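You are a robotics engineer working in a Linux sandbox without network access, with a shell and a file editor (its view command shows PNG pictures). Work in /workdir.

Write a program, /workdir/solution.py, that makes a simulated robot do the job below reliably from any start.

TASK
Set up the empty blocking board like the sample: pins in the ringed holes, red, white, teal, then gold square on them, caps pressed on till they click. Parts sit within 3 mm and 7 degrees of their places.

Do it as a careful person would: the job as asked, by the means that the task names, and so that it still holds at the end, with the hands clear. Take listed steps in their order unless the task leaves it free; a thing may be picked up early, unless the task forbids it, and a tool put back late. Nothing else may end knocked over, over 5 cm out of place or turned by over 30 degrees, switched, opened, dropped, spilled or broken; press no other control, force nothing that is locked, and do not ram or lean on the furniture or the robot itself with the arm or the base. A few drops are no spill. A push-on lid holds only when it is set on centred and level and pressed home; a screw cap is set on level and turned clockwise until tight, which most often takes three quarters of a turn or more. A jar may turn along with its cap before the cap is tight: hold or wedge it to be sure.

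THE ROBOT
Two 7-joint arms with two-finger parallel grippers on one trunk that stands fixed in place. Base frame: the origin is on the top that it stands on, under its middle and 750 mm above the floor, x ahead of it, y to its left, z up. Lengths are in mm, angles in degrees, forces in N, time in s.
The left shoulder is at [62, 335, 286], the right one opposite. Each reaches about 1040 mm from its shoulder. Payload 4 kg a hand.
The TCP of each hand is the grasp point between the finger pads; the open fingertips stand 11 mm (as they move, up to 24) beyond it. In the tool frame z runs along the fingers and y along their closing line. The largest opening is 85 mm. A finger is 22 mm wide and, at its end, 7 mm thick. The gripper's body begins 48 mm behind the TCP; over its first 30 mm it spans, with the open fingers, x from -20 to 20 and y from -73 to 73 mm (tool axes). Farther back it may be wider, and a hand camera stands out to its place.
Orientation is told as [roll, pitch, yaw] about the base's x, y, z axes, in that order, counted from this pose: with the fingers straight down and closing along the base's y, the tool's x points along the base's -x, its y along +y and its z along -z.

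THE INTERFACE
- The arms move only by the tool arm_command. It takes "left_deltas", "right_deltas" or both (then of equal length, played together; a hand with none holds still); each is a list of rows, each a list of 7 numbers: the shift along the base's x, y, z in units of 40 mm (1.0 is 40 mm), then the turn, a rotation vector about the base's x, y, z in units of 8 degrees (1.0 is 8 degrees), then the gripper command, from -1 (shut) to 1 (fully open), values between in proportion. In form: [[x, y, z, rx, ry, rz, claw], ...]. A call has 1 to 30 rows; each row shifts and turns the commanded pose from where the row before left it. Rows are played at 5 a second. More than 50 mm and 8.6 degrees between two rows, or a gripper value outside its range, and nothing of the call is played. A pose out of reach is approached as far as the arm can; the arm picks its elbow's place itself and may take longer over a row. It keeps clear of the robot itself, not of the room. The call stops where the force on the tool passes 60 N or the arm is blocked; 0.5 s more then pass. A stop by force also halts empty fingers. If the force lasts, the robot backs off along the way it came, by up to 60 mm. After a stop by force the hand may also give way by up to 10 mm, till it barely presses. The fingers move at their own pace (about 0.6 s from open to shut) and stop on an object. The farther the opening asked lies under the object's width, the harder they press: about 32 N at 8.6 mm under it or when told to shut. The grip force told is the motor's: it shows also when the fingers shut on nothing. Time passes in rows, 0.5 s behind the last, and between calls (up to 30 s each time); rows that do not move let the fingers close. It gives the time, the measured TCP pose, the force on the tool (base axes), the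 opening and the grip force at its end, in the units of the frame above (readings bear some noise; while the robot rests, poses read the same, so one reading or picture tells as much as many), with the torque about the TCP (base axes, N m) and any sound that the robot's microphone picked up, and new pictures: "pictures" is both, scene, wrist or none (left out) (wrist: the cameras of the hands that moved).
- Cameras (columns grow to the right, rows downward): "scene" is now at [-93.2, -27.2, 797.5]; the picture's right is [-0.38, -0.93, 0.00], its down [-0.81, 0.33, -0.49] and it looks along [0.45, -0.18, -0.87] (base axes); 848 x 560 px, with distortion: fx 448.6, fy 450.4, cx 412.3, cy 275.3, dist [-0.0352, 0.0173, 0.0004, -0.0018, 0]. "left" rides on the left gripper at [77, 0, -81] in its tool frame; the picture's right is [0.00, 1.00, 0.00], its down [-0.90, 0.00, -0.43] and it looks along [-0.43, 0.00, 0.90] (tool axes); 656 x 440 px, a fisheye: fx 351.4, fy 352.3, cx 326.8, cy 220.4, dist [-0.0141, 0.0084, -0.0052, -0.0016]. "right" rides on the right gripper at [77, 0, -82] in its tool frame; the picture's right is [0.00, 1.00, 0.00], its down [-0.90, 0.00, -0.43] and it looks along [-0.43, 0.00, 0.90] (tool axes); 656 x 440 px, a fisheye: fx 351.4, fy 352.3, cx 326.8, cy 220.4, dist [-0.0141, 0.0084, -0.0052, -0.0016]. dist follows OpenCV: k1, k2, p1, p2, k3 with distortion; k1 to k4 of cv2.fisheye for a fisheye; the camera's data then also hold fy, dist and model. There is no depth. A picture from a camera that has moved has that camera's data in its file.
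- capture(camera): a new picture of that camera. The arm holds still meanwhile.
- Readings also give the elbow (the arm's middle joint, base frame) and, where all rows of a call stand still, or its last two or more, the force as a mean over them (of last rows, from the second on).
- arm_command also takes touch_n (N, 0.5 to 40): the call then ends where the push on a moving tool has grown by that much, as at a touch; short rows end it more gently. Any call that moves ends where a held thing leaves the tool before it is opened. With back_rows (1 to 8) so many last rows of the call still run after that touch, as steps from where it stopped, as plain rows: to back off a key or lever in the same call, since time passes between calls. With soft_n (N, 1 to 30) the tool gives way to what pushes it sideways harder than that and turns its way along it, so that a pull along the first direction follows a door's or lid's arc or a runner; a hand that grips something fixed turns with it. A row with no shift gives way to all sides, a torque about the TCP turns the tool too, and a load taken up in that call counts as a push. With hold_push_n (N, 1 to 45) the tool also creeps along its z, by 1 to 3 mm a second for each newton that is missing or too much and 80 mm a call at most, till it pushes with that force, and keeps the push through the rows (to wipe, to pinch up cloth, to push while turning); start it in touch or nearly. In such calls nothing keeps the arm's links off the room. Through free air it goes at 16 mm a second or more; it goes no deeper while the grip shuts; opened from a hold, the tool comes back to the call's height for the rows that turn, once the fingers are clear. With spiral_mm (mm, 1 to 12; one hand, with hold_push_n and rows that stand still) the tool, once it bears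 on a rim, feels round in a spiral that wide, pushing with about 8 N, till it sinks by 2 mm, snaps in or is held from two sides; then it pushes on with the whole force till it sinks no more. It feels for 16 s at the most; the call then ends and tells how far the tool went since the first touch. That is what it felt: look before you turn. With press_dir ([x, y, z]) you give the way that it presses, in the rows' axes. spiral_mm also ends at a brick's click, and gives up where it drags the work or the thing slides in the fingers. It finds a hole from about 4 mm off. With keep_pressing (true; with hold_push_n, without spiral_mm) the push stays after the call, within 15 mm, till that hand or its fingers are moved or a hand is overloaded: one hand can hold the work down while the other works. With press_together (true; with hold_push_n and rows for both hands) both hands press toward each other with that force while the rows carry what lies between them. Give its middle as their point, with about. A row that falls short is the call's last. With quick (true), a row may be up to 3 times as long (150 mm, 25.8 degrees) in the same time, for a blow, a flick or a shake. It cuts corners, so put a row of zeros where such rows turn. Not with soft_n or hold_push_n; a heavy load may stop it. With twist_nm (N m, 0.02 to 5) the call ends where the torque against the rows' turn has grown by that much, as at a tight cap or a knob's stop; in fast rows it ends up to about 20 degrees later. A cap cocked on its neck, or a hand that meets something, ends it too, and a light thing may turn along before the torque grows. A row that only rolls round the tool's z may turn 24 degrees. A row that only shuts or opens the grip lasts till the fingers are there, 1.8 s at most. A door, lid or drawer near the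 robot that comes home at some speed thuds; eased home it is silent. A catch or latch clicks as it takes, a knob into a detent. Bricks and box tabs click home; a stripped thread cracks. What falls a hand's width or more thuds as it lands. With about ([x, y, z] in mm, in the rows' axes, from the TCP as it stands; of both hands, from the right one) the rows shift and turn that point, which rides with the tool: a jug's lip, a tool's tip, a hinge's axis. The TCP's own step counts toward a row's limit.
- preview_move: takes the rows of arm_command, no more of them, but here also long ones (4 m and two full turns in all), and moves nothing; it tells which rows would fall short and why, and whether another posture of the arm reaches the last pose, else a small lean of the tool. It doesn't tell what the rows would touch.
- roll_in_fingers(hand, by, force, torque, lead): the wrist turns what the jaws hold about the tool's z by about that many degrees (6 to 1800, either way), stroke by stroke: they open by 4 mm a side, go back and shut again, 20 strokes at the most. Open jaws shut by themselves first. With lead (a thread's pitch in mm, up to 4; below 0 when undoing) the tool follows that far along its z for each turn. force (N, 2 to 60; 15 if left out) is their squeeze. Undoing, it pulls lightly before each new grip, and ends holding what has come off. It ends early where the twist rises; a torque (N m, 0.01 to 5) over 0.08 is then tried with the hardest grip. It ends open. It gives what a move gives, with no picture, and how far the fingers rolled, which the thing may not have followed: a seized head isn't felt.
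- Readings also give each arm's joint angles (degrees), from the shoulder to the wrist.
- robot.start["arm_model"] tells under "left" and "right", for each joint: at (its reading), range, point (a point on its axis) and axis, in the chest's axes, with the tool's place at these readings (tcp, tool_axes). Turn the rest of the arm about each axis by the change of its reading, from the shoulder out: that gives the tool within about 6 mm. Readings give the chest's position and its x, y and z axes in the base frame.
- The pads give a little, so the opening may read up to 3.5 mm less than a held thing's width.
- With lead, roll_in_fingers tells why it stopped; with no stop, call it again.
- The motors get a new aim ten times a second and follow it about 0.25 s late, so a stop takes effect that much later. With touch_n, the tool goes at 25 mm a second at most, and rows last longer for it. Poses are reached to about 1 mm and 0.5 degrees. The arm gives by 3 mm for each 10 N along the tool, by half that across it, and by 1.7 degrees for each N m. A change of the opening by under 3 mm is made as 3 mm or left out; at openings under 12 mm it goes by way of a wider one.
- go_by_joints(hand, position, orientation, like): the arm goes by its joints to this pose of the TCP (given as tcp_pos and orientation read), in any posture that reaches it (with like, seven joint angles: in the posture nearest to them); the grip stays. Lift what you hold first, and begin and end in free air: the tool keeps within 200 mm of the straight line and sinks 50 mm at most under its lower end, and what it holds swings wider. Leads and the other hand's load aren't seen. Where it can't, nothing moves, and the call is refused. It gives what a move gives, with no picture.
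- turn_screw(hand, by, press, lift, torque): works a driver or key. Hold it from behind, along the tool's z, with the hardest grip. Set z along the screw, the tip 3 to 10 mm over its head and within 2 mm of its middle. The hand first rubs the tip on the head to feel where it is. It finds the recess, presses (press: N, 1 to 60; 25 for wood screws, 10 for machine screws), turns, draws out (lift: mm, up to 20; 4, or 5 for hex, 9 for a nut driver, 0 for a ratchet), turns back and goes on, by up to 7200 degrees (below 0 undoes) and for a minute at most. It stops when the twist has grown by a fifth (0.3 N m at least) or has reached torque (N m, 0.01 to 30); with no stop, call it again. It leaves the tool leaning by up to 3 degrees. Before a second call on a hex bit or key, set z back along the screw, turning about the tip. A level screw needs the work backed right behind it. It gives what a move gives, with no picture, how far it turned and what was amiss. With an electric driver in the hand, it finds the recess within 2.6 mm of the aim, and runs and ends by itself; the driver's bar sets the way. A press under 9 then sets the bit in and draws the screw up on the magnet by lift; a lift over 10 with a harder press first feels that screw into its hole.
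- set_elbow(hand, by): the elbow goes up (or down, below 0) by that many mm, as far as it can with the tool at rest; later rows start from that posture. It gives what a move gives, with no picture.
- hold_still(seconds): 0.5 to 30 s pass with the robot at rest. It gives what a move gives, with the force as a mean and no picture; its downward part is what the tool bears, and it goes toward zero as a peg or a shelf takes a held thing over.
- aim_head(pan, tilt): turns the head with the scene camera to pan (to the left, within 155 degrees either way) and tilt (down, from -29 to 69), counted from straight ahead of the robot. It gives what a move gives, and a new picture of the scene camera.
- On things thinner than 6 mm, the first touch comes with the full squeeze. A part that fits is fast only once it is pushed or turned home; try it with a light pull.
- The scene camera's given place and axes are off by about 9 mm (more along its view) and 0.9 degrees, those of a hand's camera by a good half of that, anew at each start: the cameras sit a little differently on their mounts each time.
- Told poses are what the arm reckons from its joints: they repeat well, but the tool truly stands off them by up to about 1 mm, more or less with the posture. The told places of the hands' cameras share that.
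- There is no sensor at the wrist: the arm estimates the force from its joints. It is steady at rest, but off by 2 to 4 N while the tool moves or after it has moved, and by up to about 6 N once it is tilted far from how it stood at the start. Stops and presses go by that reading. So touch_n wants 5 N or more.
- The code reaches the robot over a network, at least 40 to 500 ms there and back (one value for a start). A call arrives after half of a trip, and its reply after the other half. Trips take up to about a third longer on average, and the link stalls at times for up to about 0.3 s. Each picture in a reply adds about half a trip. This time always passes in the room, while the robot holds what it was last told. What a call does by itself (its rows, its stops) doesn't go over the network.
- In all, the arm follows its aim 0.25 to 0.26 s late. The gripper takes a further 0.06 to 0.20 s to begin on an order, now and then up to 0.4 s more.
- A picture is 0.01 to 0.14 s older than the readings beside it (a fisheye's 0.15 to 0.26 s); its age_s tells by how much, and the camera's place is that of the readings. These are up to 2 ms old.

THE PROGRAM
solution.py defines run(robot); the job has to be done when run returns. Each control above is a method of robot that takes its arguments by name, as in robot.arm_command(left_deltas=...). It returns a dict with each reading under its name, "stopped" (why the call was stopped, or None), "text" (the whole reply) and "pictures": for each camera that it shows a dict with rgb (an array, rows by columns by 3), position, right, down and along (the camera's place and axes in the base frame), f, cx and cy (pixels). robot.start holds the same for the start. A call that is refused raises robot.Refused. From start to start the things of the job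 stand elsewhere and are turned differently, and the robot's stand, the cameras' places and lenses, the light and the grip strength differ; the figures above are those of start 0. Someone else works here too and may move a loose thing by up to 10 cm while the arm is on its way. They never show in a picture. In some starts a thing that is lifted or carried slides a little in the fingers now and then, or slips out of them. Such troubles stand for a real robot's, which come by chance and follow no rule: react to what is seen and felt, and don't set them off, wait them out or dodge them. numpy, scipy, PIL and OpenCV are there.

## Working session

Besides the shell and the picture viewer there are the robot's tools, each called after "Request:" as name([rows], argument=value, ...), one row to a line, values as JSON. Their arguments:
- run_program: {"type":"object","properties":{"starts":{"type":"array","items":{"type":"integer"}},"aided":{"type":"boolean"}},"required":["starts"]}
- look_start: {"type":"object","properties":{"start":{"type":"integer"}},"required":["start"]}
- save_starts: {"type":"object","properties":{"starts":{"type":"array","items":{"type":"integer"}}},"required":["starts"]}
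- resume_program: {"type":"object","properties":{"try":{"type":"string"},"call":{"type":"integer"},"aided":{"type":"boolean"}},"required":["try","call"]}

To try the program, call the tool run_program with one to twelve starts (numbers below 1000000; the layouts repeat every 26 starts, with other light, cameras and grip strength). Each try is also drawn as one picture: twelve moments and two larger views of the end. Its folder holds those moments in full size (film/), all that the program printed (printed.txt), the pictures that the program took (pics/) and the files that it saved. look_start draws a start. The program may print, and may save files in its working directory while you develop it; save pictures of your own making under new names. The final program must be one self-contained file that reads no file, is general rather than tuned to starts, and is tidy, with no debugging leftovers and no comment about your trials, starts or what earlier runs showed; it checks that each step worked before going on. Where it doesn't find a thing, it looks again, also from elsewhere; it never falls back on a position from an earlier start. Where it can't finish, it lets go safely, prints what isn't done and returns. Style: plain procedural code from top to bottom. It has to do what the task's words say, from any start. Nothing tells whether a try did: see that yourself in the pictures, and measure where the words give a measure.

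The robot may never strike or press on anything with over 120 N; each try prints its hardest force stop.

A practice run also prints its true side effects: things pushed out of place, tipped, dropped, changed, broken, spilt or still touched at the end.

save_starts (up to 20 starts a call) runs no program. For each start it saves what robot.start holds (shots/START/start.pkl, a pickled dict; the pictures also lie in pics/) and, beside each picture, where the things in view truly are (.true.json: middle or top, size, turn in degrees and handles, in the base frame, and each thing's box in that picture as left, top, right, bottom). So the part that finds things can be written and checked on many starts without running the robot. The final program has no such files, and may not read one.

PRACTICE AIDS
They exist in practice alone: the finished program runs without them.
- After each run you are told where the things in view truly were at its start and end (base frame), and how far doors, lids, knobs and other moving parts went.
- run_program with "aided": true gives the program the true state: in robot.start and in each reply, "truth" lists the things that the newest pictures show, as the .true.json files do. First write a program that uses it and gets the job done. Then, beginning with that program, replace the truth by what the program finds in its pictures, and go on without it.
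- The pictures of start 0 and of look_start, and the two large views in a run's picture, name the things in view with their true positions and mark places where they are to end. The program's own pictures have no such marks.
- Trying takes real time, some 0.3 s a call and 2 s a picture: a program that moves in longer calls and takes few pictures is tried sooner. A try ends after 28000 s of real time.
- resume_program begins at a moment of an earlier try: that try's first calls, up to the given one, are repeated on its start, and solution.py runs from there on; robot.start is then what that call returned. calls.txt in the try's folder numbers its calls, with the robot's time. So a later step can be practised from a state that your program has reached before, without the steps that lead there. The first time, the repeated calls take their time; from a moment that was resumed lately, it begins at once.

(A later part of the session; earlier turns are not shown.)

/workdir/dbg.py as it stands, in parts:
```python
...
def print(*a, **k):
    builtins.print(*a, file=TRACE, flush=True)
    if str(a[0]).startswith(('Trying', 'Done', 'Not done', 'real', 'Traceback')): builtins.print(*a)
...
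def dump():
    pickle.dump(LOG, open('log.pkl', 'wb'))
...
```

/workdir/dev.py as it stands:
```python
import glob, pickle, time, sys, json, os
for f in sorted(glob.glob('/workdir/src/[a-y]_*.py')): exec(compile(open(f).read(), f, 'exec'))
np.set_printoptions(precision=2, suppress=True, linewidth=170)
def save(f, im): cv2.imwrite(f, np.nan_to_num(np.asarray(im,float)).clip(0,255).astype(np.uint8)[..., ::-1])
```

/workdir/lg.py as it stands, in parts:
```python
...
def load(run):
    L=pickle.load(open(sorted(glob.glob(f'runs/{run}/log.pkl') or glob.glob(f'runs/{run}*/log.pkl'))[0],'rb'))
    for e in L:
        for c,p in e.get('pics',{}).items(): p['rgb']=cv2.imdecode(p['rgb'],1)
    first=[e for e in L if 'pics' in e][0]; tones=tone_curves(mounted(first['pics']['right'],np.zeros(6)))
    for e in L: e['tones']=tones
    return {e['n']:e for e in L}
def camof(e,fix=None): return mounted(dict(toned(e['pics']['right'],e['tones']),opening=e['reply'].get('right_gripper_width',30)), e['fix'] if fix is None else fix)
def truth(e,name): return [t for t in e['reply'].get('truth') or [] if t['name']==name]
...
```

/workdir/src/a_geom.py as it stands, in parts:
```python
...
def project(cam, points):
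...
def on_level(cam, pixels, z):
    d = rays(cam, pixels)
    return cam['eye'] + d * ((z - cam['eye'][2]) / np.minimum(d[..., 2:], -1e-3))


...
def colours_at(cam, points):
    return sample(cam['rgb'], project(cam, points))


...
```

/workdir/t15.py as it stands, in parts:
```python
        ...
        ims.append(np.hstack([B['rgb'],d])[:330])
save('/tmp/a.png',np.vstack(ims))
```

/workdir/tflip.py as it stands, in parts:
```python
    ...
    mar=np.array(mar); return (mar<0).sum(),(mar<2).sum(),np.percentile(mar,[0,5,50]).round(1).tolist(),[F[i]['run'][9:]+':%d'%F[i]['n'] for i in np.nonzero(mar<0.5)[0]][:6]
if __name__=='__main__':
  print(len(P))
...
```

Request:
run_program(starts=[527,528,529,530,531,532,533,534,535,536,230,513], aided=true)

```text
start 527: the program ran to its end; ended at 271 s after 159 calls; force stops 0; side effects: none; picture: runs/028_start527/film.png
truly, at the start (base frame, mm): blocking board middle [395.0, -221.0, 11.0], turned -17.0 degrees; blocking pin middle [469.0, -50.0, 36.0], turned 49.0 degrees; blocking pin middle [498.0, -16.0, 36.0], turned 49.0 degrees; blocking pin middle [528.0, 18.0, 36.0], turned 49.0 degrees; blocking pin middle [558.0, 51.0, 36.0], turned 49.0 degrees; granny square middle [208.0, -401.0, 19.0], turned 60.0 degrees; granny square middle [331.0, -367.0, 19.0], turned 60.0 degrees; granny square middle [286.0, -446.0, 19.0], turned 60.0 degrees; granny square middle [253.0, -323.0, 19.0], turned 60.0 degrees; pin cap middle [479.0, -150.0, 7.0], turned 82.0 degrees; pin cap middle [615.0, -161.0, 7.0], turned 171.0 degrees; pin cap middle [657.0, -83.0, 7.0], turned -119.0 degrees; pin cap middle [529.0, -86.0, 7.0], turned -62.0 degrees; pin rack middle [513.0, 1.0, 10.0],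 turned 49.0 degrees; drying stand middle [270.0, -384.0, 8.0], turned 60.0 degrees; rubber stamp middle [382.0, 28.0, 39.0], turned 45.0 degrees
truly, at the end (base frame, mm): blocking board middle [395.0, -221.0, 11.0], turned -17.0 degrees; blocking pin middle [407.0, -244.0, 38.0], turned 48.0 degrees; blocking pin middle [399.0, -123.0, 3.0], turned -48.0 degrees; blocking pin middle [324.0, -210.0, 3.0], turned -179.0 degrees; blocking pin middle [300.0, -225.0, 3.0], turned 154.0 degrees; granny square middle [208.0, -401.0, 19.0], turned 60.0 degrees; granny square middle [331.0, -367.0, 19.0], turned 60.0 degrees; granny square middle [286.0, -446.0, 19.0], turned 60.0 degrees; granny square middle [253.0, -323.0, 19.0], turned 60.0 degrees; pin cap middle [479.0, -150.0, 7.0], turned 82.0 degrees; pin cap middle [615.0, -161.0, 7.0], turned 171.0 degrees; pin cap middle [657.0, -83.0, 7.0], turned -119.0 degrees; pin cap middle [529.0, -86.0, 7.0], turned -62.0 degrees; press lever middle [174.0, 463.0, 224.0], turned to -0.0 degrees (shut 0.0, open 65.0); bead cup middle [368.0, 438.0, 30.0], turned 45.0 degrees; sorting bowl middle [286.0, 336.0, 23.0], turned 45.0 degrees
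truly, parts that move: press lever turns from 0 (shut) to 65 (open) degrees: -0 at the start, -0 to -0 on the way, -0 at the end; zero key slides from 0 (shut) to 2 (open) mm: -0 at the start, -0 to -0 on the way, -0 at the end; count key slides from 0 (shut) to 2 (open) mm: -0 at the start, -0 to -0 on the way, -0 at the end; kitchen scale tare button slides from 0 (shut) to 2 (open) mm: -0 at the start, -0 to -0 on the way, -0 at the end
injected pin 2 [375.7, -154.4, 157.6]
injected pin 3 [351.1, -182.2, 152.5]
injected pin 4 [350.5, -181.5, 152.3]
Done
real 655

start 528: the program ran to its end; ended at 287 s after 162 calls; force stops 0; side effects: none; picture: runs/028_start528/film.png
truly, at the start (base frame, mm): blocking board middle [356.0, -164.0, 11.0], turned 48.0 degrees; blocking pin middle [452.0, -92.0, 36.0], turned 39.0 degrees; blocking pin middle [487.0, -64.0, 36.0], turned 39.0 degrees; blocking pin middle [522.0, -36.0, 36.0], turned 39.0 degrees; blocking pin middle [557.0, -8.0, 36.0], turned 39.0 degrees; granny square middle [192.0, -323.0, 19.0], turned 23.0 degrees; granny square middle [310.0, -372.0, 19.0], turned 23.0 degrees; granny square middle [227.0, -406.0, 19.0], turned 23.0 degrees; granny square middle [275.0, -289.0, 19.0], turned 23.0 degrees; pin cap middle [418.0, -348.0, 7.0], turned -80.0 degrees; pin cap middle [626.0, -169.0, 7.0], turned -130.0 degrees; pin cap middle [630.0, -1.0, 7.0], turned -54.0 degrees; pin cap middle [471.0, -256.0, 7.0], turned 46.0 degrees; bead cup middle [368.0, 438.0, 30.0], turned 45.0 degrees; kitchen scale middle [460.0, 219.0, 9.0], turned 45.0 degrees; kitchen scale tare button middle [559.0, 197.0, 19.0], slid to -0.0 (shut 0.0, open 2.0)
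truly, at the end (base frame, mm): blocking board middle [356.0, -164.0, 11.0], turned 48.0 degrees; blocking pin middle [358.0, -191.0, 38.0], turned 39.0 degrees; blocking pin middle [445.0, -196.0, 3.0], turned 43.0 degrees; blocking pin middle [386.0, -70.0, 3.0], turned -86.0 degrees; blocking pin middle [345.0, -71.0, 3.0], turned 52.0 degrees; granny square middle [192.0, -323.0, 19.0], turned 23.0 degrees; granny square middle [310.0, -372.0, 19.0], turned 23.0 degrees; granny square middle [227.0, -406.0, 19.0], turned 23.0 degrees; granny square middle [275.0, -289.0, 19.0], turned 23.0 degrees; pin cap middle [418.0, -348.0, 7.0], turned -80.0 degrees; pin cap middle [626.0, -169.0, 7.0], turned -130.0 degrees; pin cap middle [630.0, -1.0, 7.0], turned -54.0 degrees; pin cap middle [471.0, -256.0, 7.0], turned 46.0 degrees; press lever middle [174.0, 463.0, 224.0], turned to -0.0 degrees (shut 0.0, open 65.0); pin rack middle [505.0, -50.0, 10.0], turned 39.0 degrees; bead cup middle [368.0, 438.0, 30.0], turned 45.0 degrees
truly, parts that move: kitchen scale tare button slides from 0 (shut) to 2 (open) mm: -0 at the start, -0 to -0 on the way, -0 at the end; press ram slides from 0 (shut) to 24 (open) mm: -0 at the start, -0 to -0 on the way, -0 at the end; zero key slides from 0 (shut) to 2 (open) mm: -0 at the start, -0 to -0 on the way, -0 at the end; count key slides from 0 (shut) to 2 (open) mm: -0 at the start, -0 to -0 on the way, -0 at the end; press lever turns from 0 (shut) to 65 (open) degrees: -0 at the start, -0 to -0 on the way, -0 at the end
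injected pin 2 [395.3, -160.8, 111.0]
injected pin 3 [352.0, -103.8, 157.7]
injected pin 4 [318.9, -117.4, 151.5]
Done
real 716

start 529: the program ran to its end; ended at 318 s after 158 calls; force stops 0; side effects: none; picture: runs/028_start529/film.png
truly, at the start (base frame, mm): blocking board middle [356.0, -158.0, 11.0], turned 96.0 degrees; blocking pin middle [506.0, -59.0, 36.0], turned 49.0 degrees; blocking pin middle [536.0, -25.0, 36.0], turned 49.0 degrees; blocking pin middle [566.0, 9.0, 36.0], turned 49.0 degrees; blocking pin middle [596.0, 43.0, 36.0], turned 49.0 degrees; granny square middle [187.0, -344.0, 19.0], turned 66.0 degrees; granny square middle [306.0, -299.0, 19.0], turned 66.0 degrees; granny square middle [269.0, -381.0, 19.0], turned 66.0 degrees; granny square middle [224.0, -262.0, 19.0], turned 66.0 degrees; pin cap middle [602.0, -160.0, 7.0], turned 3.0 degrees; pin cap middle [655.0, 103.0, 7.0], turned 122.0 degrees; pin cap middle [462.0, 60.0, 7.0], turned -82.0 degrees; pin cap middle [438.0, -236.0, 7.0], turned -34.0 degrees; pin rack middle [551.0, -8.0, 10.0], turned 49.0 degrees; rubber stamp middle [382.0, 28.0, 39.0], turned 45.0 degrees; kitchen scale tare button middle [559.0, 197.0, 19.0], slid to -0.0 (shut 0.0, open 2.0)
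truly, at the end (base frame, mm): blocking board middle [356.0, -158.0, 11.0], turned 96.0 degrees; blocking pin middle [430.0, -83.0, 3.0], turned 106.0 degrees; blocking pin middle [534.0, -27.0, 36.0], turned 48.0 degrees; blocking pin middle [377.0, -175.0, 38.0], turned 48.0 degrees; blocking pin middle [267.0, -128.0, 3.0], turned -24.0 degrees; granny square middle [187.0, -344.0, 19.0], turned 66.0 degrees; granny square middle [306.0, -299.0, 19.0], turned 66.0 degrees; granny square middle [269.0, -381.0, 19.0], turned 66.0 degrees; granny square middle [224.0, -262.0, 19.0], turned 66.0 degrees; pin cap middle [602.0, -160.0, 7.0], turned 3.0 degrees; pin cap middle [655.0, 103.0, 7.0], turned 122.0 degrees; pin cap middle [462.0, 60.0, 7.0], turned -82.0 degrees; pin cap middle [438.0, -236.0, 7.0], turned -34.0 degrees; press lever middle [174.0, 463.0, 224.0], turned to -0.0 degrees (shut 0.0, open 65.0); bead cup middle [368.0, 438.0, 30.0], turned 45.0 degrees; pin rack middle [549.0, -9.0, 10.0], turned 49.0 degrees
truly, parts that move: kitchen scale tare button slides from 0 (shut) to 2 (open) mm: -0 at the start, -0 to -0 on the way, -0 at the end; press lever turns from 0 (shut) to 65 (open) degrees: -0 at the start, -0 to -0 on the way, -0 at the end; zero key slides from 0 (shut) to 2 (open) mm: -0 at the start, -0 to -0 on the way, -0 at the end; count key slides from 0 (shut) to 2 (open) mm: -0 at the start, -0 to -0 on the way, -0 at the end
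injected pin 1 [409.3, -89.7, 158.3]
injected pin 2 [535.1, -25.3, 93.9]
injected pin 4 [312.4, -119.3, 151.2]
Done
real 732

start 530: the program ran to its end; ended at 266 s after 160 calls; force stops 0; side effects: none; picture: runs/028_start530/film.png
truly, at the start (base frame, mm): blocking board middle [406.0, -210.0, 11.0], turned 136.0 degrees; blocking pin middle [477.0, -78.0, 36.0], turned 53.0 degrees; blocking pin middle [504.0, -42.0, 36.0], turned 53.0 degrees; blocking pin middle [531.0, -6.0, 36.0], turned 53.0 degrees; blocking pin middle [558.0, 30.0, 36.0], turned 53.0 degrees; granny square middle [219.0, -365.0, 19.0], turned 65.0 degrees; granny square middle [339.0, -321.0, 19.0], turned 65.0 degrees; granny square middle [301.0, -403.0, 19.0], turned 65.0 degrees; granny square middle [257.0, -283.0, 19.0], turned 65.0 degrees; pin cap middle [482.0, 46.0, 7.0], turned 58.0 degrees; pin cap middle [634.0, -25.0, 7.0], turned 60.0 degrees; pin cap middle [468.0, -148.0, 7.0], turned -81.0 degrees; pin cap middle [671.0, 62.0, 7.0], turned -14.0 degrees; rubber stamp middle [382.0, 28.0, 39.0], turned 45.0 degrees; drying stand middle [279.0, -343.0, 8.0], turned 65.0 degrees; kitchen scale middle [460.0, 219.0, 9.0], turned 45.0 degrees
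truly, at the end (base frame, mm): blocking board middle [406.0, -210.0, 11.0], turned 136.0 degrees; blocking pin middle [433.0, -210.0, 38.0], turned 53.0 degrees; blocking pin middle [336.0, -157.0, 3.0], turned 44.0 degrees; blocking pin middle [453.0, -130.0, 3.0], turned -157.0 degrees; blocking pin middle [432.0, -114.0, 7.0], turned -58.0 degrees; granny square middle [219.0, -365.0, 19.0], turned 65.0 degrees; granny square middle [339.0, -321.0, 19.0], turned 65.0 degrees; granny square middle [301.0, -403.0, 19.0], turned 65.0 degrees; granny square middle [257.0, -283.0, 19.0], turned 65.0 degrees; pin cap middle [482.0, 46.0, 7.0], turned 58.0 degrees; pin cap middle [634.0, -25.0, 7.0], turned 60.0 degrees; pin cap middle [478.0, -146.0, 7.0], turned 13.0 degrees; pin cap middle [671.0, 62.0, 7.0], turned -14.0 degrees; press lever middle [174.0, 463.0, 224.0], turned to -0.0 degrees (shut 0.0, open 65.0); bead cup middle [368.0, 438.0, 30.0], turned 45.0 degrees; sorting bowl middle [286.0, 336.0, 23.0], turned 45.0 degrees
truly, parts that move: press lever turns from 0 (shut) to 65 (open) degrees: -0 at the start, -0 to -0 on the way, -0 at the end; zero key slides from 0 (shut) to 2 (open) mm: -0 at the start, -0 to -0 on the way, -0 at the end; count key slides from 0 (shut) to 2 (open) mm: -0 at the start, -0 to -0 on the way, -0 at the end; kitchen scale tare button slides from 0 (shut) to 2 (open) mm: -0 at the start, -0 to -0 on the way, -0 at the end
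injected pin 2 [358.6, -176.1, 151.3]
injected pin 3 [432.8, -104.2, 159.0]
injected pin 4 [432.3, -99.1, 158.0]
Done
real 641

start 531: the program ran to its end; ended at 279 s after 160 calls; force stops 0; side effects: none; picture: runs/028_start531/film.png
truly, at the start (base frame, mm): blocking board middle [449.0, -255.0, 11.0], turned 65.0 degrees; blocking pin middle [490.0, -109.0, 36.0], turned 50.0 degrees; blocking pin middle [518.0, -75.0, 36.0], turned 50.0 degrees; blocking pin middle [547.0, -40.0, 36.0], turned 50.0 degrees; blocking pin middle [576.0, -6.0, 36.0], turned 50.0 degrees; granny square middle [230.0, -375.0, 19.0], turned 45.0 degrees; granny square middle [358.0, -376.0, 19.0], turned 45.0 degrees; granny square middle [294.0, -439.0, 19.0], turned 45.0 degrees; granny square middle [294.0, -312.0, 19.0], turned 45.0 degrees; pin cap middle [232.0, -176.0, 7.0], turned -85.0 degrees; pin cap middle [643.0, 91.0, 7.0], turned 146.0 degrees; pin cap middle [340.0, -154.0, 7.0], turned -55.0 degrees; pin cap middle [557.0, -226.0, 7.0], turned 130.0 degrees; rubber stamp middle [382.0, 28.0, 39.0], turned 45.0 degrees; zero key middle [260.0, -72.0, 25.0], slid to -0.0 (shut 0.0, open 2.0); index card middle [290.0, 120.0, 0.0], turned 135.0 degrees
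truly, at the end (base frame, mm): blocking board middle [449.0, -255.0, 11.0], turned 65.0 degrees; blocking pin middle [359.0, -205.0, 3.0], turned 68.0 degrees; blocking pin middle [459.0, -143.0, 14.0], turned -158.0 degrees; blocking pin middle [474.0, -246.0, 38.0], turned 51.0 degrees; blocking pin middle [342.0, -170.0, 6.0], turned -3.0 degrees; granny square middle [230.0, -375.0, 19.0], turned 45.0 degrees; granny square middle [358.0, -376.0, 19.0], turned 45.0 degrees; granny square middle [294.0, -439.0, 19.0], turned 45.0 degrees; granny square middle [294.0, -312.0, 19.0], turned 45.0 degrees; pin cap middle [232.0, -176.0, 7.0], turned -85.0 degrees; pin cap middle [643.0, 91.0, 7.0], turned 146.0 degrees; pin cap middle [373.0, -38.0, 7.0], turned -95.0 degrees; pin cap middle [557.0, -226.0, 7.0], turned 130.0 degrees; press lever middle [174.0, 463.0, 224.0], turned to -0.0 degrees (shut 0.0, open 65.0); bead cup middle [368.0, 438.0, 30.0], turned 45.0 degrees; sorting bowl middle [286.0, 336.0, 23.0], turned 45.0 degrees
truly, parts that move: zero key slides from 0 (shut) to 2 (open) mm: -0 at the start, -0 to -0 on the way, -0 at the end; press ram slides from 0 (shut) to 24 (open) mm: -0 at the start, -0 to -0 on the way, -0 at the end; count key slides from 0 (shut) to 2 (open) mm: -0 at the start, -0 to -0 on the way, -0 at the end; kitchen scale tare button slides from 0 (shut) to 2 (open) mm: -0 at the start, -0 to -0 on the way, -0 at the end; press lever turns from 0 (shut) to 65 (open) degrees: -0 at the start, -0 to -0 on the way, -0 at the end
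injected pin 1 [404.6, -218.6, 152.3]
injected pin 2 [427.5, -190.2, 157.8]
injected pin 4 [405.2, -217.9, 151.9]
Done
real 700

start 532: the program ran to its end; ended at 258 s after 159 calls; force stops 0; side effects: none; picture: runs/028_start532/film.png
truly, at the start (base frame, mm): blocking board middle [356.0, -184.0, 11.0], turned 158.0 degrees; blocking pin middle [500.0, -102.0, 36.0], turned 43.0 degrees; blocking pin middle [533.0, -71.0, 36.0], turned 43.0 degrees; blocking pin middle [566.0, -41.0, 36.0], turned 43.0 degrees; blocking pin middle [599.0, -10.0, 36.0], turned 43.0 degrees; granny square middle [193.0, -337.0, 19.0], turned 42.0 degrees; granny square middle [320.0, -343.0, 19.0], turned 42.0 degrees; granny square middle [253.0, -403.0, 19.0], turned 42.0 degrees; granny square middle [259.0, -276.0, 19.0], turned 42.0 degrees; pin cap middle [457.0, -266.0, 7.0], turned -95.0 degrees; pin cap middle [597.0, -195.0, 7.0], turned -72.0 degrees; pin cap middle [365.0, -54.0, 7.0], turned -169.0 degrees; pin cap middle [447.0, 69.0, 7.0], turned -38.0 degrees; pin rack middle [549.0, -56.0, 10.0], turned 43.0 degrees; rubber stamp middle [382.0, 28.0, 39.0], turned 45.0 degrees; kitchen scale tare button middle [559.0, 197.0, 19.0], slid to -0.0 (shut 0.0, open 2.0)
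truly, at the end (base frame, mm): blocking board middle [357.0, -184.0, 11.0], turned 158.0 degrees; blocking pin middle [392.0, -69.0, 3.0], turned 60.0 degrees; blocking pin middle [351.0, -132.0, 25.0], turned 114.0 degrees; blocking pin middle [381.0, -174.0, 38.0], turned 43.0 degrees; blocking pin middle [316.0, -142.0, 54.0], turned 32.0 degrees; granny square middle [193.0, -337.0, 19.0], turned 42.0 degrees; granny square middle [320.0, -343.0, 19.0], turned 42.0 degrees; granny square middle [253.0, -403.0, 19.0], turned 42.0 degrees; granny square middle [259.0, -276.0, 19.0], turned 42.0 degrees; pin cap middle [457.0, -266.0, 7.0], turned -95.0 degrees; pin cap middle [597.0, -195.0, 7.0], turned -72.0 degrees; pin cap middle [365.0, -41.0, 7.0], turned 95.0 degrees; pin cap middle [447.0, 69.0, 7.0], turned -38.0 degrees; press lever middle [174.0, 463.0, 224.0], turned to -0.0 degrees (shut 0.0, open 65.0); bead cup middle [368.0, 438.0, 30.0], turned 45.0 degrees; pin rack middle [549.0, -57.0, 10.0], turned 43.0 degrees
truly, parts that move: kitchen scale tare button slides from 0 (shut) to 2 (open) mm: -0 at the start, -0 to -0 on the way, -0 at the end; press ram slides from 0 (shut) to 24 (open) mm: -0 at the start, -0 to -0 on the way, -0 at the end; zero key slides from 0 (shut) to 2 (open) mm: -0 at the start, -0 to -0 on the way, -0 at the end; count key slides from 0 (shut) to 2 (open) mm: -0 at the start, -0 to -0 on the way, -0 at the end; press lever turns from 0 (shut) to 65 (open) degrees: -0 at the start, -0 to -0 on the way, -0 at the end
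injected pin 1 [316.2, -142.1, 158.1]
injected pin 2 [316.6, -142.9, 151.2]
injected pin 4 [316.6, -143.0, 151.9]
Done
real 633

start 533: the program ran to its end; ended at 260 s after 159 calls; force stops 0; side effects: none; picture: runs/028_start533/film.png
truly, at the start (base frame, mm): blocking board middle [444.0, -227.0, 11.0], turned -41.0 degrees; blocking pin middle [459.0, -41.0, 36.0], turned 35.0 degrees; blocking pin middle [496.0, -15.0, 36.0], turned 35.0 degrees; blocking pin middle [533.0, 12.0, 36.0], turned 35.0 degrees; blocking pin middle [569.0, 38.0, 36.0], turned 35.0 degrees; granny square middle [212.0, -347.0, 19.0], turned 74.0 degrees; granny square middle [323.0, -286.0, 19.0], turned 74.0 degrees; granny square middle [298.0, -372.0, 19.0], turned 74.0 degrees; granny square middle [237.0, -261.0, 19.0], turned 74.0 degrees; pin cap middle [584.0, -105.0, 7.0], turned 105.0 degrees; pin cap middle [355.0, -166.0, 7.0], turned 66.0 degrees; pin cap middle [709.0, 19.0, 7.0], turned 0.0 degrees; pin cap middle [612.0, -60.0, 7.0], turned -166.0 degrees; drying stand middle [267.0, -316.0, 8.0], turned 74.0 degrees; pin rack middle [514.0, -1.0, 10.0], turned 35.0 degrees; rubber stamp middle [382.0, 28.0, 39.0], turned 45.0 degrees
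truly, at the end (base frame, mm): blocking board middle [444.0, -227.0, 11.0], turned -41.0 degrees; blocking pin middle [459.0, -41.0, 36.0], turned 36.0 degrees; blocking pin middle [447.0, -253.0, 38.0], turned 35.0 degrees; blocking pin middle [449.0, -115.0, 3.0], turned -35.0 degrees; blocking pin middle [568.0, 36.0, 36.0], turned 46.0 degrees; granny square middle [212.0, -347.0, 19.0], turned 74.0 degrees; granny square middle [323.0, -286.0, 19.0], turned 74.0 degrees; granny square middle [298.0, -372.0, 19.0], turned 74.0 degrees; granny square middle [237.0, -261.0, 19.0], turned 74.0 degrees; pin cap middle [584.0, -105.0, 7.0], turned 105.0 degrees; pin cap middle [355.0, -166.0, 7.0], turned 66.0 degrees; pin cap middle [709.0, 19.0, 7.0], turned 0.0 degrees; pin cap middle [612.0, -60.0, 7.0], turned -166.0 degrees; bead cup middle [368.0, 438.0, 30.0], turned 45.0 degrees; sorting bowl middle [286.0, 336.0, 23.0], turned 45.0 degrees; kitchen scale middle [460.0, 219.0, 9.0], turned 45.0 degrees
truly, parts that move: zero key slides from 0 (shut) to 2 (open) mm: -0 at the start, -0 to -0 on the way, -0 at the end; count key slides from 0 (shut) to 2 (open) mm: -0 at the start, -0 to -0 on the way, -0 at the end; kitchen scale tare button slides from 0 (shut) to 2 (open) mm: -0 at the start, -0 to -0 on the way, -0 at the end; press lever turns from 0 (shut) to 65 (open) degrees: -0 at the start, -0 to -0 on the way, -0 at the end
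injected pin 1 [458.3, -39.0, 93.3]
injected pin 3 [429.9, -146.3, 158.1]
injected pin 4 [545.4, 7.6, 158.1]
Done
real 664

start 534: the program ran to its end; ended at 314 s after 157 calls; force stops 0; side effects: none; picture: runs/028_start534/film.png
truly, at the start (base frame, mm): blocking board middle [387.0, -139.0, 11.0], turned -47.0 degrees; blocking pin middle [475.0, -22.0, 36.0], turned 41.0 degrees; blocking pin middle [509.0, 7.0, 36.0], turned 41.0 degrees; blocking pin middle [542.0, 37.0, 36.0], turned 41.0 degrees; blocking pin middle [576.0, 67.0, 36.0], turned 41.0 degrees; granny square middle [186.0, -360.0, 19.0], turned 49.0 degrees; granny square middle [313.0, -352.0, 19.0], turned 49.0 degrees; granny square middle [254.0, -419.0, 19.0], turned 49.0 degrees; granny square middle [246.0, -292.0, 19.0], turned 49.0 degrees; pin cap middle [573.0, -74.0, 7.0], turned -174.0 degrees; pin cap middle [514.0, -140.0, 7.0], turned -107.0 degrees; pin cap middle [552.0, -164.0, 7.0], turned -107.0 degrees; pin cap middle [431.0, -259.0, 7.0], turned -36.0 degrees; rubber stamp middle [382.0, 28.0, 39.0], turned 45.0 degrees; zero key middle [260.0, -72.0, 25.0], slid to -0.0 (shut 0.0, open 2.0); pin rack middle [525.0, 22.0, 10.0], turned 41.0 degrees
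truly, at the end (base frame, mm): blocking board middle [387.0, -139.0, 11.0], turned -47.0 degrees; blocking pin middle [364.0, -94.0, 25.0], turned 130.0 degrees; blocking pin middle [507.0, 6.0, 36.0], turned 42.0 degrees; blocking pin middle [414.0, -140.0, 38.0], turned 41.0 degrees; blocking pin middle [575.0, 66.0, 36.0], turned 42.0 degrees; granny square middle [186.0, -360.0, 19.0], turned 49.0 degrees; granny square middle [313.0, -352.0, 19.0], turned 49.0 degrees; granny square middle [254.0, -419.0, 19.0], turned 49.0 degrees; granny square middle [246.0, -292.0, 19.0], turned 49.0 degrees; pin cap middle [573.0, -74.0, 7.0], turned -174.0 degrees; pin cap middle [514.0, -140.0, 7.0], turned -107.0 degrees; pin cap middle [552.0, -164.0, 7.0], turned -107.0 degrees; pin cap middle [431.0, -259.0, 7.0], turned -36.0 degrees; press lever middle [174.0, 463.0, 224.0], turned to -0.0 degrees (shut 0.0, open 65.0); bead cup middle [368.0, 438.0, 30.0], turned 45.0 degrees; pin rack middle [524.0, 21.0, 10.0], turned 41.0 degrees
truly, parts that move: zero key slides from 0 (shut) to 2 (open) mm: -0 at the start, -0 to -0 on the way, -0 at the end; count key slides from 0 (shut) to 2 (open) mm: -0 at the start, -0 to -0 on the way, -0 at the end; kitchen scale tare button slides from 0 (shut) to 2 (open) mm: -0 at the start, -0 to -0 on the way, -0 at the end; press lever turns from 0 (shut) to 65 (open) degrees: -0 at the start, -0 to -0 on the way, -0 at the end
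injected pin 1 [348.1, -96.7, 152.3]
injected pin 2 [475.9, -13.9, 158.5]
injected pin 4 [574.4, 66.1, 93.7]
Done
real 719

start 535: the program ran to its end; ended at 265 s after 158 calls; force stops 0; side effects: none; picture: runs/028_start535/film.png
truly, at the start (base frame, mm): blocking board middle [394.0, -153.0, 11.0], turned -18.0 degrees; blocking pin middle [538.0, -73.0, 36.0], turned 49.0 degrees; blocking pin middle [567.0, -39.0, 36.0], turned 49.0 degrees; blocking pin middle [597.0, -6.0, 36.0], turned 49.0 degrees; blocking pin middle [627.0, 28.0, 36.0], turned 49.0 degrees; granny square middle [241.0, -367.0, 19.0], turned 52.0 degrees; granny square middle [367.0, -351.0, 19.0], turned 52.0 degrees; granny square middle [312.0, -422.0, 19.0], turned 52.0 degrees; granny square middle [296.0, -296.0, 19.0], turned 52.0 degrees; pin cap middle [439.0, -307.0, 7.0], turned 107.0 degrees; pin cap middle [444.0, -17.0, 7.0], turned 9.0 degrees; pin cap middle [639.0, -71.0, 7.0], turned -3.0 degrees; pin cap middle [498.0, -114.0, 7.0], turned 1.0 degrees; drying stand middle [304.0, -359.0, 8.0], turned 52.0 degrees; pin rack middle [582.0, -22.0, 10.0], turned 49.0 degrees; kitchen scale tare button middle [559.0, 197.0, 19.0], slid to -0.0 (shut 0.0, open 2.0)
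truly, at the end (base frame, mm): blocking board middle [394.0, -153.0, 11.0], turned -18.0 degrees; blocking pin middle [407.0, -177.0, 38.0], turned 49.0 degrees; blocking pin middle [304.0, -149.0, 3.0], turned -93.0 degrees; blocking pin middle [308.0, -134.0, 3.0], turned -93.0 degrees; blocking pin middle [307.0, -95.0, 3.0], turned -76.0 degrees; granny square middle [241.0, -367.0, 19.0], turned 52.0 degrees; granny square middle [367.0, -351.0, 19.0], turned 52.0 degrees; granny square middle [312.0, -422.0, 19.0], turned 52.0 degrees; granny square middle [296.0, -296.0, 19.0], turned 52.0 degrees; pin cap middle [439.0, -307.0, 7.0], turned 107.0 degrees; pin cap middle [444.0, -17.0, 7.0], turned 9.0 degrees; pin cap middle [639.0, -71.0, 7.0], turned -3.0 degrees; pin cap middle [498.0, -114.0, 7.0], turned 1.0 degrees; press lever middle [174.0, 463.0, 224.0], turned to -0.0 degrees (shut 0.0, open 65.0); pin rack middle [582.0, -23.0, 10.0], turned 49.0 degrees; bead cup middle [368.0, 438.0, 30.0], turned 45.0 degrees
truly, parts that move: kitchen scale tare button slides from 0 (shut) to 2 (open) mm: -0 at the start, -0 to -0 on the way, -0 at the end; zero key slides from 0 (shut) to 2 (open) mm: -0 at the start, -0 to -0 on the way, -0 at the end; count key slides from 0 (shut) to 2 (open) mm: -0 at the start, -0 to -0 on the way, -0 at the end; press lever turns from 0 (shut) to 65 (open) degrees: -0 at the start, -0 to -0 on the way, -0 at the end
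injected pin 2 [349.6, -113.7, 151.6]
injected pin 3 [348.9, -114.6, 151.5]
injected pin 4 [349.3, -114.7, 151.8]
Done
real 648

start 536: the program ran to its end; ended at 325 s after 180 calls; force stops 0; side effects: none; picture: runs/028_start536/film.png
truly, at the start (base frame, mm): blocking board middle [504.0, -214.0, 11.0], turned 24.0 degrees; blocking pin middle [484.0, -67.0, 36.0], turned 45.0 degrees; blocking pin middle [516.0, -35.0, 36.0], turned 45.0 degrees; blocking pin middle [547.0, -3.0, 36.0], turned 45.0 degrees; blocking pin middle [579.0, 29.0, 36.0], turned 45.0 degrees; granny square middle [253.0, -332.0, 19.0], turned 30.0 degrees; granny square middle [376.0, -364.0, 19.0], turned 30.0 degrees; granny square middle [299.0, -410.0, 19.0], turned 30.0 degrees; granny square middle [331.0, -287.0, 19.0], turned 30.0 degrees; pin cap middle [726.0, -58.0, 7.0], turned 171.0 degrees; pin cap middle [636.0, -37.0, 7.0], turned -5.0 degrees; pin cap middle [617.0, -158.0, 7.0], turned 92.0 degrees; pin cap middle [405.0, -266.0, 7.0], turned 76.0 degrees; pin rack middle [532.0, -19.0, 10.0], turned 45.0 degrees; rubber stamp middle [382.0, 28.0, 39.0], turned 45.0 degrees; kitchen scale tare button middle [559.0, 197.0, 19.0], slid to -0.0 (shut 0.0, open 2.0)
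truly, at the end (base frame, mm): blocking board middle [504.0, -214.0, 11.0], turned 24.0 degrees; blocking pin middle [530.0, -223.0, 38.0], turned 46.0 degrees; blocking pin middle [460.0, -128.0, 3.0], turned 169.0 degrees; blocking pin middle [584.0, -164.0, 3.0], turned -143.0 degrees; blocking pin middle [475.0, -127.0, 6.0], turned 132.0 degrees; granny square middle [253.0, -332.0, 19.0], turned 30.0 degrees; granny square middle [376.0, -364.0, 19.0], turned 30.0 degrees; granny square middle [299.0, -410.0, 19.0], turned 30.0 degrees; granny square middle [331.0, -287.0, 19.0], turned 30.0 degrees; pin cap middle [726.0, -58.0, 7.0], turned 171.0 degrees; pin cap middle [636.0, -37.0, 7.0], turned -5.0 degrees; pin cap middle [617.0, -158.0, 7.0], turned 92.0 degrees; pin cap middle [405.0, -266.0, 7.0], turned 76.0 degrees; bead cup middle [368.0, 438.0, 30.0], turned 45.0 degrees; sorting bowl middle [286.0, 336.0, 23.0], turned 45.0 degrees; press ram middle [184.0, 453.0, 109.0], slid to -0.0 (shut 0.0, open 24.0)
truly, parts that move: kitchen scale tare button slides from 0 (shut) to 2 (open) mm: -0 at the start, -0 to -0 on the way, -0 at the end; zero key slides from 0 (shut) to 2 (open) mm: -0 at the start, -0 to -0 on the way, -0 at the end; count key slides from 0 (shut) to 2 (open) mm: -0 at the start, -0 to -0 on the way, -0 at the end; press lever turns from 0 (shut) to 65 (open) degrees: -0 at the start, -0 to -0 on the way, -0 at the end; press ram slides from 0 (shut) to 24 (open) mm: -0 at the start, -0 to -0 on the way, -0 at the end
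injected pin 2 [462.4, -173.9, 151.7]
injected pin 3 [519.4, -176.1, 111.9]
injected pin 4 [462.6, -172.7, 157.7]
Done
real 750

start 230: the program ran to its end; ended at 283 s after 159 calls; force stops 0; side effects: none; picture: runs/028_start230/film.png
truly, at the start (base frame, mm): blocking board middle [396.0, -236.0, 11.0], turned 141.0 degrees; blocking pin middle [506.0, -82.0, 36.0], turned 46.0 degrees; blocking pin middle [537.0, -50.0, 36.0], turned 46.0 degrees; blocking pin middle [568.0, -17.0, 36.0], turned 46.0 degrees; blocking pin middle [599.0, 16.0, 36.0], turned 46.0 degrees; granny square middle [185.0, -381.0, 19.0], turned 64.0 degrees; granny square middle [306.0, -340.0, 19.0], turned 64.0 degrees; granny square middle [266.0, -421.0, 19.0], turned 64.0 degrees; granny square middle [225.0, -300.0, 19.0], turned 64.0 degrees; pin cap middle [470.0, -121.0, 7.0], turned -151.0 degrees; pin cap middle [282.0, -123.0, 7.0], turned 151.0 degrees; pin cap middle [644.0, -96.0, 7.0], turned 47.0 degrees; pin cap middle [714.0, -6.0, 7.0], turned 69.0 degrees; pin rack middle [552.0, -33.0, 10.0], turned 46.0 degrees; rubber stamp middle [382.0, 28.0, 39.0], turned 45.0 degrees; kitchen scale tare button middle [559.0, 197.0, 19.0], slid to -0.0 (shut 0.0, open 2.0)
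truly, at the end (base frame, mm): blocking board middle [396.0, -236.0, 11.0], turned 141.0 degrees; blocking pin middle [505.0, -82.0, 36.0], turned 35.0 degrees; blocking pin middle [422.0, -131.0, 3.0], turned 128.0 degrees; blocking pin middle [422.0, -234.0, 38.0], turned 33.0 degrees; blocking pin middle [469.0, -123.0, 3.0], turned 2.0 degrees; granny square middle [185.0, -381.0, 19.0], turned 64.0 degrees; granny square middle [306.0, -340.0, 19.0], turned 64.0 degrees; granny square middle [266.0, -421.0, 19.0], turned 64.0 degrees; granny square middle [225.0, -300.0, 19.0], turned 64.0 degrees; pin cap middle [488.0, -134.0, 7.0], turned -42.0 degrees; pin cap middle [282.0, -123.0, 7.0], turned 151.0 degrees; pin cap middle [644.0, -96.0, 7.0], turned 47.0 degrees; pin cap middle [714.0, -6.0, 7.0], turned 69.0 degrees; press lever middle [174.0, 463.0, 224.0], turned to -0.0 degrees (shut 0.0, open 65.0); bead cup middle [368.0, 438.0, 30.0], turned 45.0 degrees; sorting bowl middle [286.0, 336.0, 23.0], turned 45.0 degrees
truly, parts that move: kitchen scale tare button slides from 0 (shut) to 2 (open) mm: -0 at the start, -0 to -0 on the way, -0 at the end; press lever turns from 0 (shut) to 65 (open) degrees: -0 at the start, -0 to -0 on the way, -0 at the end; zero key slides from 0 (shut) to 2 (open) mm: -0 at the start, -0 to -0 on the way, -0 at the end; count key slides from 0 (shut) to 2 (open) mm: -0 at the start, -0 to -0 on the way, -0 at the end
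injected pin 1 [506.0, -81.9, 119.0]
injected pin 2 [354.8, -196.0, 158.3]
injected pin 4 [436.4, -126.8, 158.2]
Done
real 679

start 513: the program ran to its end; ended at 298 s after 159 calls; force stops 0; side effects: none; picture: runs/028_start513/film.png
truly, at the start (base frame, mm): blocking board middle [441.0, -250.0, 11.0], turned 139.0 degrees; blocking pin middle [536.0, -120.0, 36.0], turned 82.0 degrees; blocking pin middle [542.0, -75.0, 36.0], turned 82.0 degrees; blocking pin middle [549.0, -31.0, 36.0], turned 82.0 degrees; blocking pin middle [555.0, 14.0, 36.0], turned 82.0 degrees; granny square middle [189.0, -344.0, 19.0], turned 63.0 degrees; granny square middle [310.0, -304.0, 19.0], turned 63.0 degrees; granny square middle [270.0, -384.0, 19.0], turned 63.0 degrees; granny square middle [229.0, -263.0, 19.0], turned 63.0 degrees; pin cap middle [369.0, -85.0, 7.0], turned -32.0 degrees; pin cap middle [590.0, -171.0, 7.0], turned -40.0 degrees; pin cap middle [465.0, 25.0, 7.0], turned 178.0 degrees; pin cap middle [478.0, -157.0, 7.0], turned -131.0 degrees; rubber stamp middle [382.0, 28.0, 39.0], turned 45.0 degrees; zero key middle [260.0, -72.0, 25.0], slid to -0.0 (shut 0.0, open 2.0); index card middle [290.0, 120.0, 0.0], turned 135.0 degrees
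truly, at the end (base frame, mm): blocking board middle [441.0, -250.0, 11.0], turned 139.0 degrees; blocking pin middle [339.0, -206.0, 3.0], turned 45.0 degrees; blocking pin middle [488.0, -114.0, 3.0], turned 136.0 degrees; blocking pin middle [469.0, -248.0, 38.0], turned 82.0 degrees; blocking pin middle [383.0, -242.0, 54.0], turned 82.0 degrees; granny square middle [189.0, -344.0, 19.0], turned 63.0 degrees; granny square middle [310.0, -304.0, 19.0], turned 63.0 degrees; granny square middle [270.0, -384.0, 19.0], turned 63.0 degrees; granny square middle [229.0, -263.0, 19.0], turned 63.0 degrees; pin cap middle [369.0, -85.0, 7.0], turned -32.0 degrees; pin cap middle [590.0, -171.0, 7.0], turned -40.0 degrees; pin cap middle [465.0, 25.0, 7.0], turned 178.0 degrees; pin cap middle [478.0, -157.0, 7.0], turned -131.0 degrees; press lever middle [174.0, 463.0, 224.0], turned to -0.0 degrees (shut 0.0, open 65.0); bead cup middle [368.0, 438.0, 30.0], turned 45.0 degrees; sorting bowl middle [286.0, 336.0, 23.0], turned 45.0 degrees
truly, parts that move: zero key slides from 0 (shut) to 2 (open) mm: -0 at the start, -0 to -0 on the way, -0 at the end; count key slides from 0 (shut) to 2 (open) mm: -0 at the start, -0 to -0 on the way, -0 at the end; kitchen scale tare button slides from 0 (shut) to 2 (open) mm: -0 at the start, -0 to -0 on the way, -0 at the end; press lever turns from 0 (shut) to 65 (open) degrees: -0 at the start, -0 to -0 on the way, -0 at the end
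injected pin 1 [383.2, -239.6, 151.7]
injected pin 2 [462.9, -156.8, 157.5]
injected pin 4 [383.1, -240.2, 151.1]
Done
real 744
```

```bash
cd /workdir; cat > t18.py <<'E'
from lg import *
out=[]
for d in sorted(glob.glob('runs/028_start*')):
    L=load(d[5:])
    sv=[n for n,e in L.items() if 'pics' in e and 'survey' in e['who']]
    sv=[sv[i:i+4] for i in range(0,len(sv),4)]
    def pins(ns):
        ps=[]
        for n in ns:
            for t in truth(L[n],'blocking pin'):
                if all(np.linalg.norm(np.array(t['centre'])-p['centre'])>2 for p in ps): ps.append(t)
        return ps
    for a,b in zip(sv,sv[1:]):
        pa,pb=pins(a),pins(b)
        new=[p for p in pb if all(np.linalg.norm(np.array(p['centre'])-q['centre'])>4 for q in pa)]
        gone=[p for p in pa if all(np.linalg.norm(np.array(p['centre'])-q['centre'])>4 for q in pb)]
        st=L[b[0]]['state']
        def slim(c): c=dict(c); c.pop('told'); return c
        out.append(dict(name=d[14:]+':%d'%b[0],old=[slim(camof(L[n])) for n in a],new=[slim(camof(L[n])) for n in b],pins=new,gone=gone,board=st['board'],rack=st['rack']))
        print(out[-1]['name'],[(p['centre'],p['yaw'],p['tilt']) for p in new],len(gone))
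print(new[0])
pickle.dump(out,open('surv.pkl','wb'))
E
python3 t18.py
```

```text
230:72 [] 0
230:96 [([423.0, -132.0, 3.0], 128.0, 90)] 1
230:147 [([422.0, -234.0, 38.0], 33.0, 2), ([469.0, -123.0, 3.0], 2.0, 90)] 2
513:72 [([339.0, -206.0, 3.0], 45.0, 90)] 1
513:96 [([488.0, -114.0, 3.0], 136.0, 90)] 1
513:147 [([469.0, -248.0, 38.0], 82.0, 3), ([383.0, -242.0, 54.0], 82.0, 0)] 2
527:99 [([407.0, -244.0, 38.0], 48.0, 0), ([399.0, -123.0, 3.0], -48.0, 90)] 2
527:123 [([351.0, -183.0, 54.0], 51.0, 0)] 1
527:147 [([324.0, -210.0, 3.0], -179.0, 90), ([300.0, -225.0, 3.0], 154.0, 90)] 2
528:102 [([358.0, -191.0, 38.0], 39.0, 0), ([445.0, -196.0, 3.0], 43.0, 90)] 2
528:126 [([386.0, -70.0, 3.0], -86.0, 90)] 1
528:150 [([345.0, -71.0, 3.0], 52.0, 90)] 1
529:72 [([430.0, -83.0, 3.0], 106.0, 90)] 1
529:95 [] 0
529:146 [([377.0, -175.0, 38.0], 48.0, 0), ([267.0, -128.0, 3.0], -24.0, 90)] 2
530:100 [([433.0, -210.0, 38.0], 53.0, 0), ([336.0, -157.0, 3.0], 44.0, 90)] 2
530:124 [([453.0, -130.0, 3.0], -157.0, 90)] 1
530:148 [([432.0, -114.0, 7.0], -58.0, 98)] 1
531:73 [([360.0, -202.0, 3.0], 68.0, 90)] 1
531:97 [([459.0, -142.0, 14.0], -158.0, 113)] 1
531:148 [([474.0, -246.0, 38.0], 51.0, 0), ([342.0, -170.0, 6.0], -3.0, 96)] 2
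532:72 [([392.0, -69.0, 3.0], 60.0, 90)] 1
532:96 [([350.0, -132.0, 25.0], 114.0, 90)] 1
532:147 [([381.0, -174.0, 38.0], 43.0, 0), ([316.0, -142.0, 54.0], 32.0, 0)] 2
533:72 [] 0
533:123 [([447.0, -253.0, 38.0], 35.0, 0), ([449.0, -115.0, 3.0], -35.0, 90)] 2
533:147 [] 0
534:71 [([364.0, -94.0, 25.0], 130.0, 90)] 1
534:95 [] 0
534:145 [([414.0, -140.0, 38.0], 41.0, 0)] 1
535:98 [([407.0, -177.0, 38.0], 49.0, 0), ([305.0, -138.0, 3.0], 83.0, 90)] 2
535:122 [([308.0, -135.0, 3.0], -93.0, 90)] 1
535:146 [([304.0, -149.0, 3.0], -93.0, 90), ([307.0, -95.0, 3.0], -76.0, 90)] 2
536:117 [([530.0, -223.0, 38.0], 46.0, 0), ([462.0, -129.0, 3.0], 169.0, 90)] 2
536:144 [([584.0, -164.0, 3.0], -143.0, 90)] 1
536:168 [([475.0, -127.0, 6.0], 132.0, 84)] 1
{'name': 'blocking pin', 'centre': [475.0, -127.0, 6.0], 'size': [6.0, 6.0, 64.0], 'yaw': 132.0, 'tilt': 84, 'foot_top_z': [-1.0, 14.0]}
```

```bash
cd /workdir; cat > t19.py <<'E'
from dev import *
D=pickle.load(open('surv.pkl','rb'))
def changes(old, cam):
    pixels = np.dstack(np.indices(cam['rgb'].shape[1::-1])).swapaxes(0, 1)
    now = cv2.GaussianBlur(cam['rgb'].astype(np.float32), (0, 0), 0.7)
    then = cv2.GaussianBlur(colours_at(old, on_level(cam, pixels, 10.0)), (0, 0), 0.5)
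    then = np.where(np.isfinite(then), then, now)
    light = cv2.medianBlur(np.clip(now - then + 128.5, 0, 255).astype(np.uint8), 25) - 128.0
    then = (then + light).astype(np.float32)
    near = cv2.getStructuringElement(cv2.MORPH_ELLIPSE, (5, 5))
    excess = np.linalg.norm(now - np.clip(now, cv2.erode(then, near), cv2.dilate(then, near)), axis=-1)
    return excess
if __name__=='__main__':
    rows=[]
    for d in D:
        if d['name'] not in sys.argv[1:]: continue
        p=np.array(d['pins'][-1]['centre']); row=[]
        for o,n in zip(d['old'],d['new']):
            c=changes(o,n); px=project(n,p)
            a=cv2.getRectSubPix(n['rgb'],(80,80),tuple(map(float,px))); b=cv2.getRectSubPix(c.astype(np.float32),(80,80),tuple(map(float,px)))
            row+=[a,np.dstack([b*8]*3)]
        rows.append(cv2.resize(np.hstack(row).astype(np.float32),None,fx=2.2,fy=2.2,interpolation=cv2.INTER_CUBIC))
    save('/tmp/a.png',np.vstack(rows))
E
python3 t19.py 513:147 527:123 532:147 532:96 531:97 230:96 530:148 528:126
```

```text
(no output)
```

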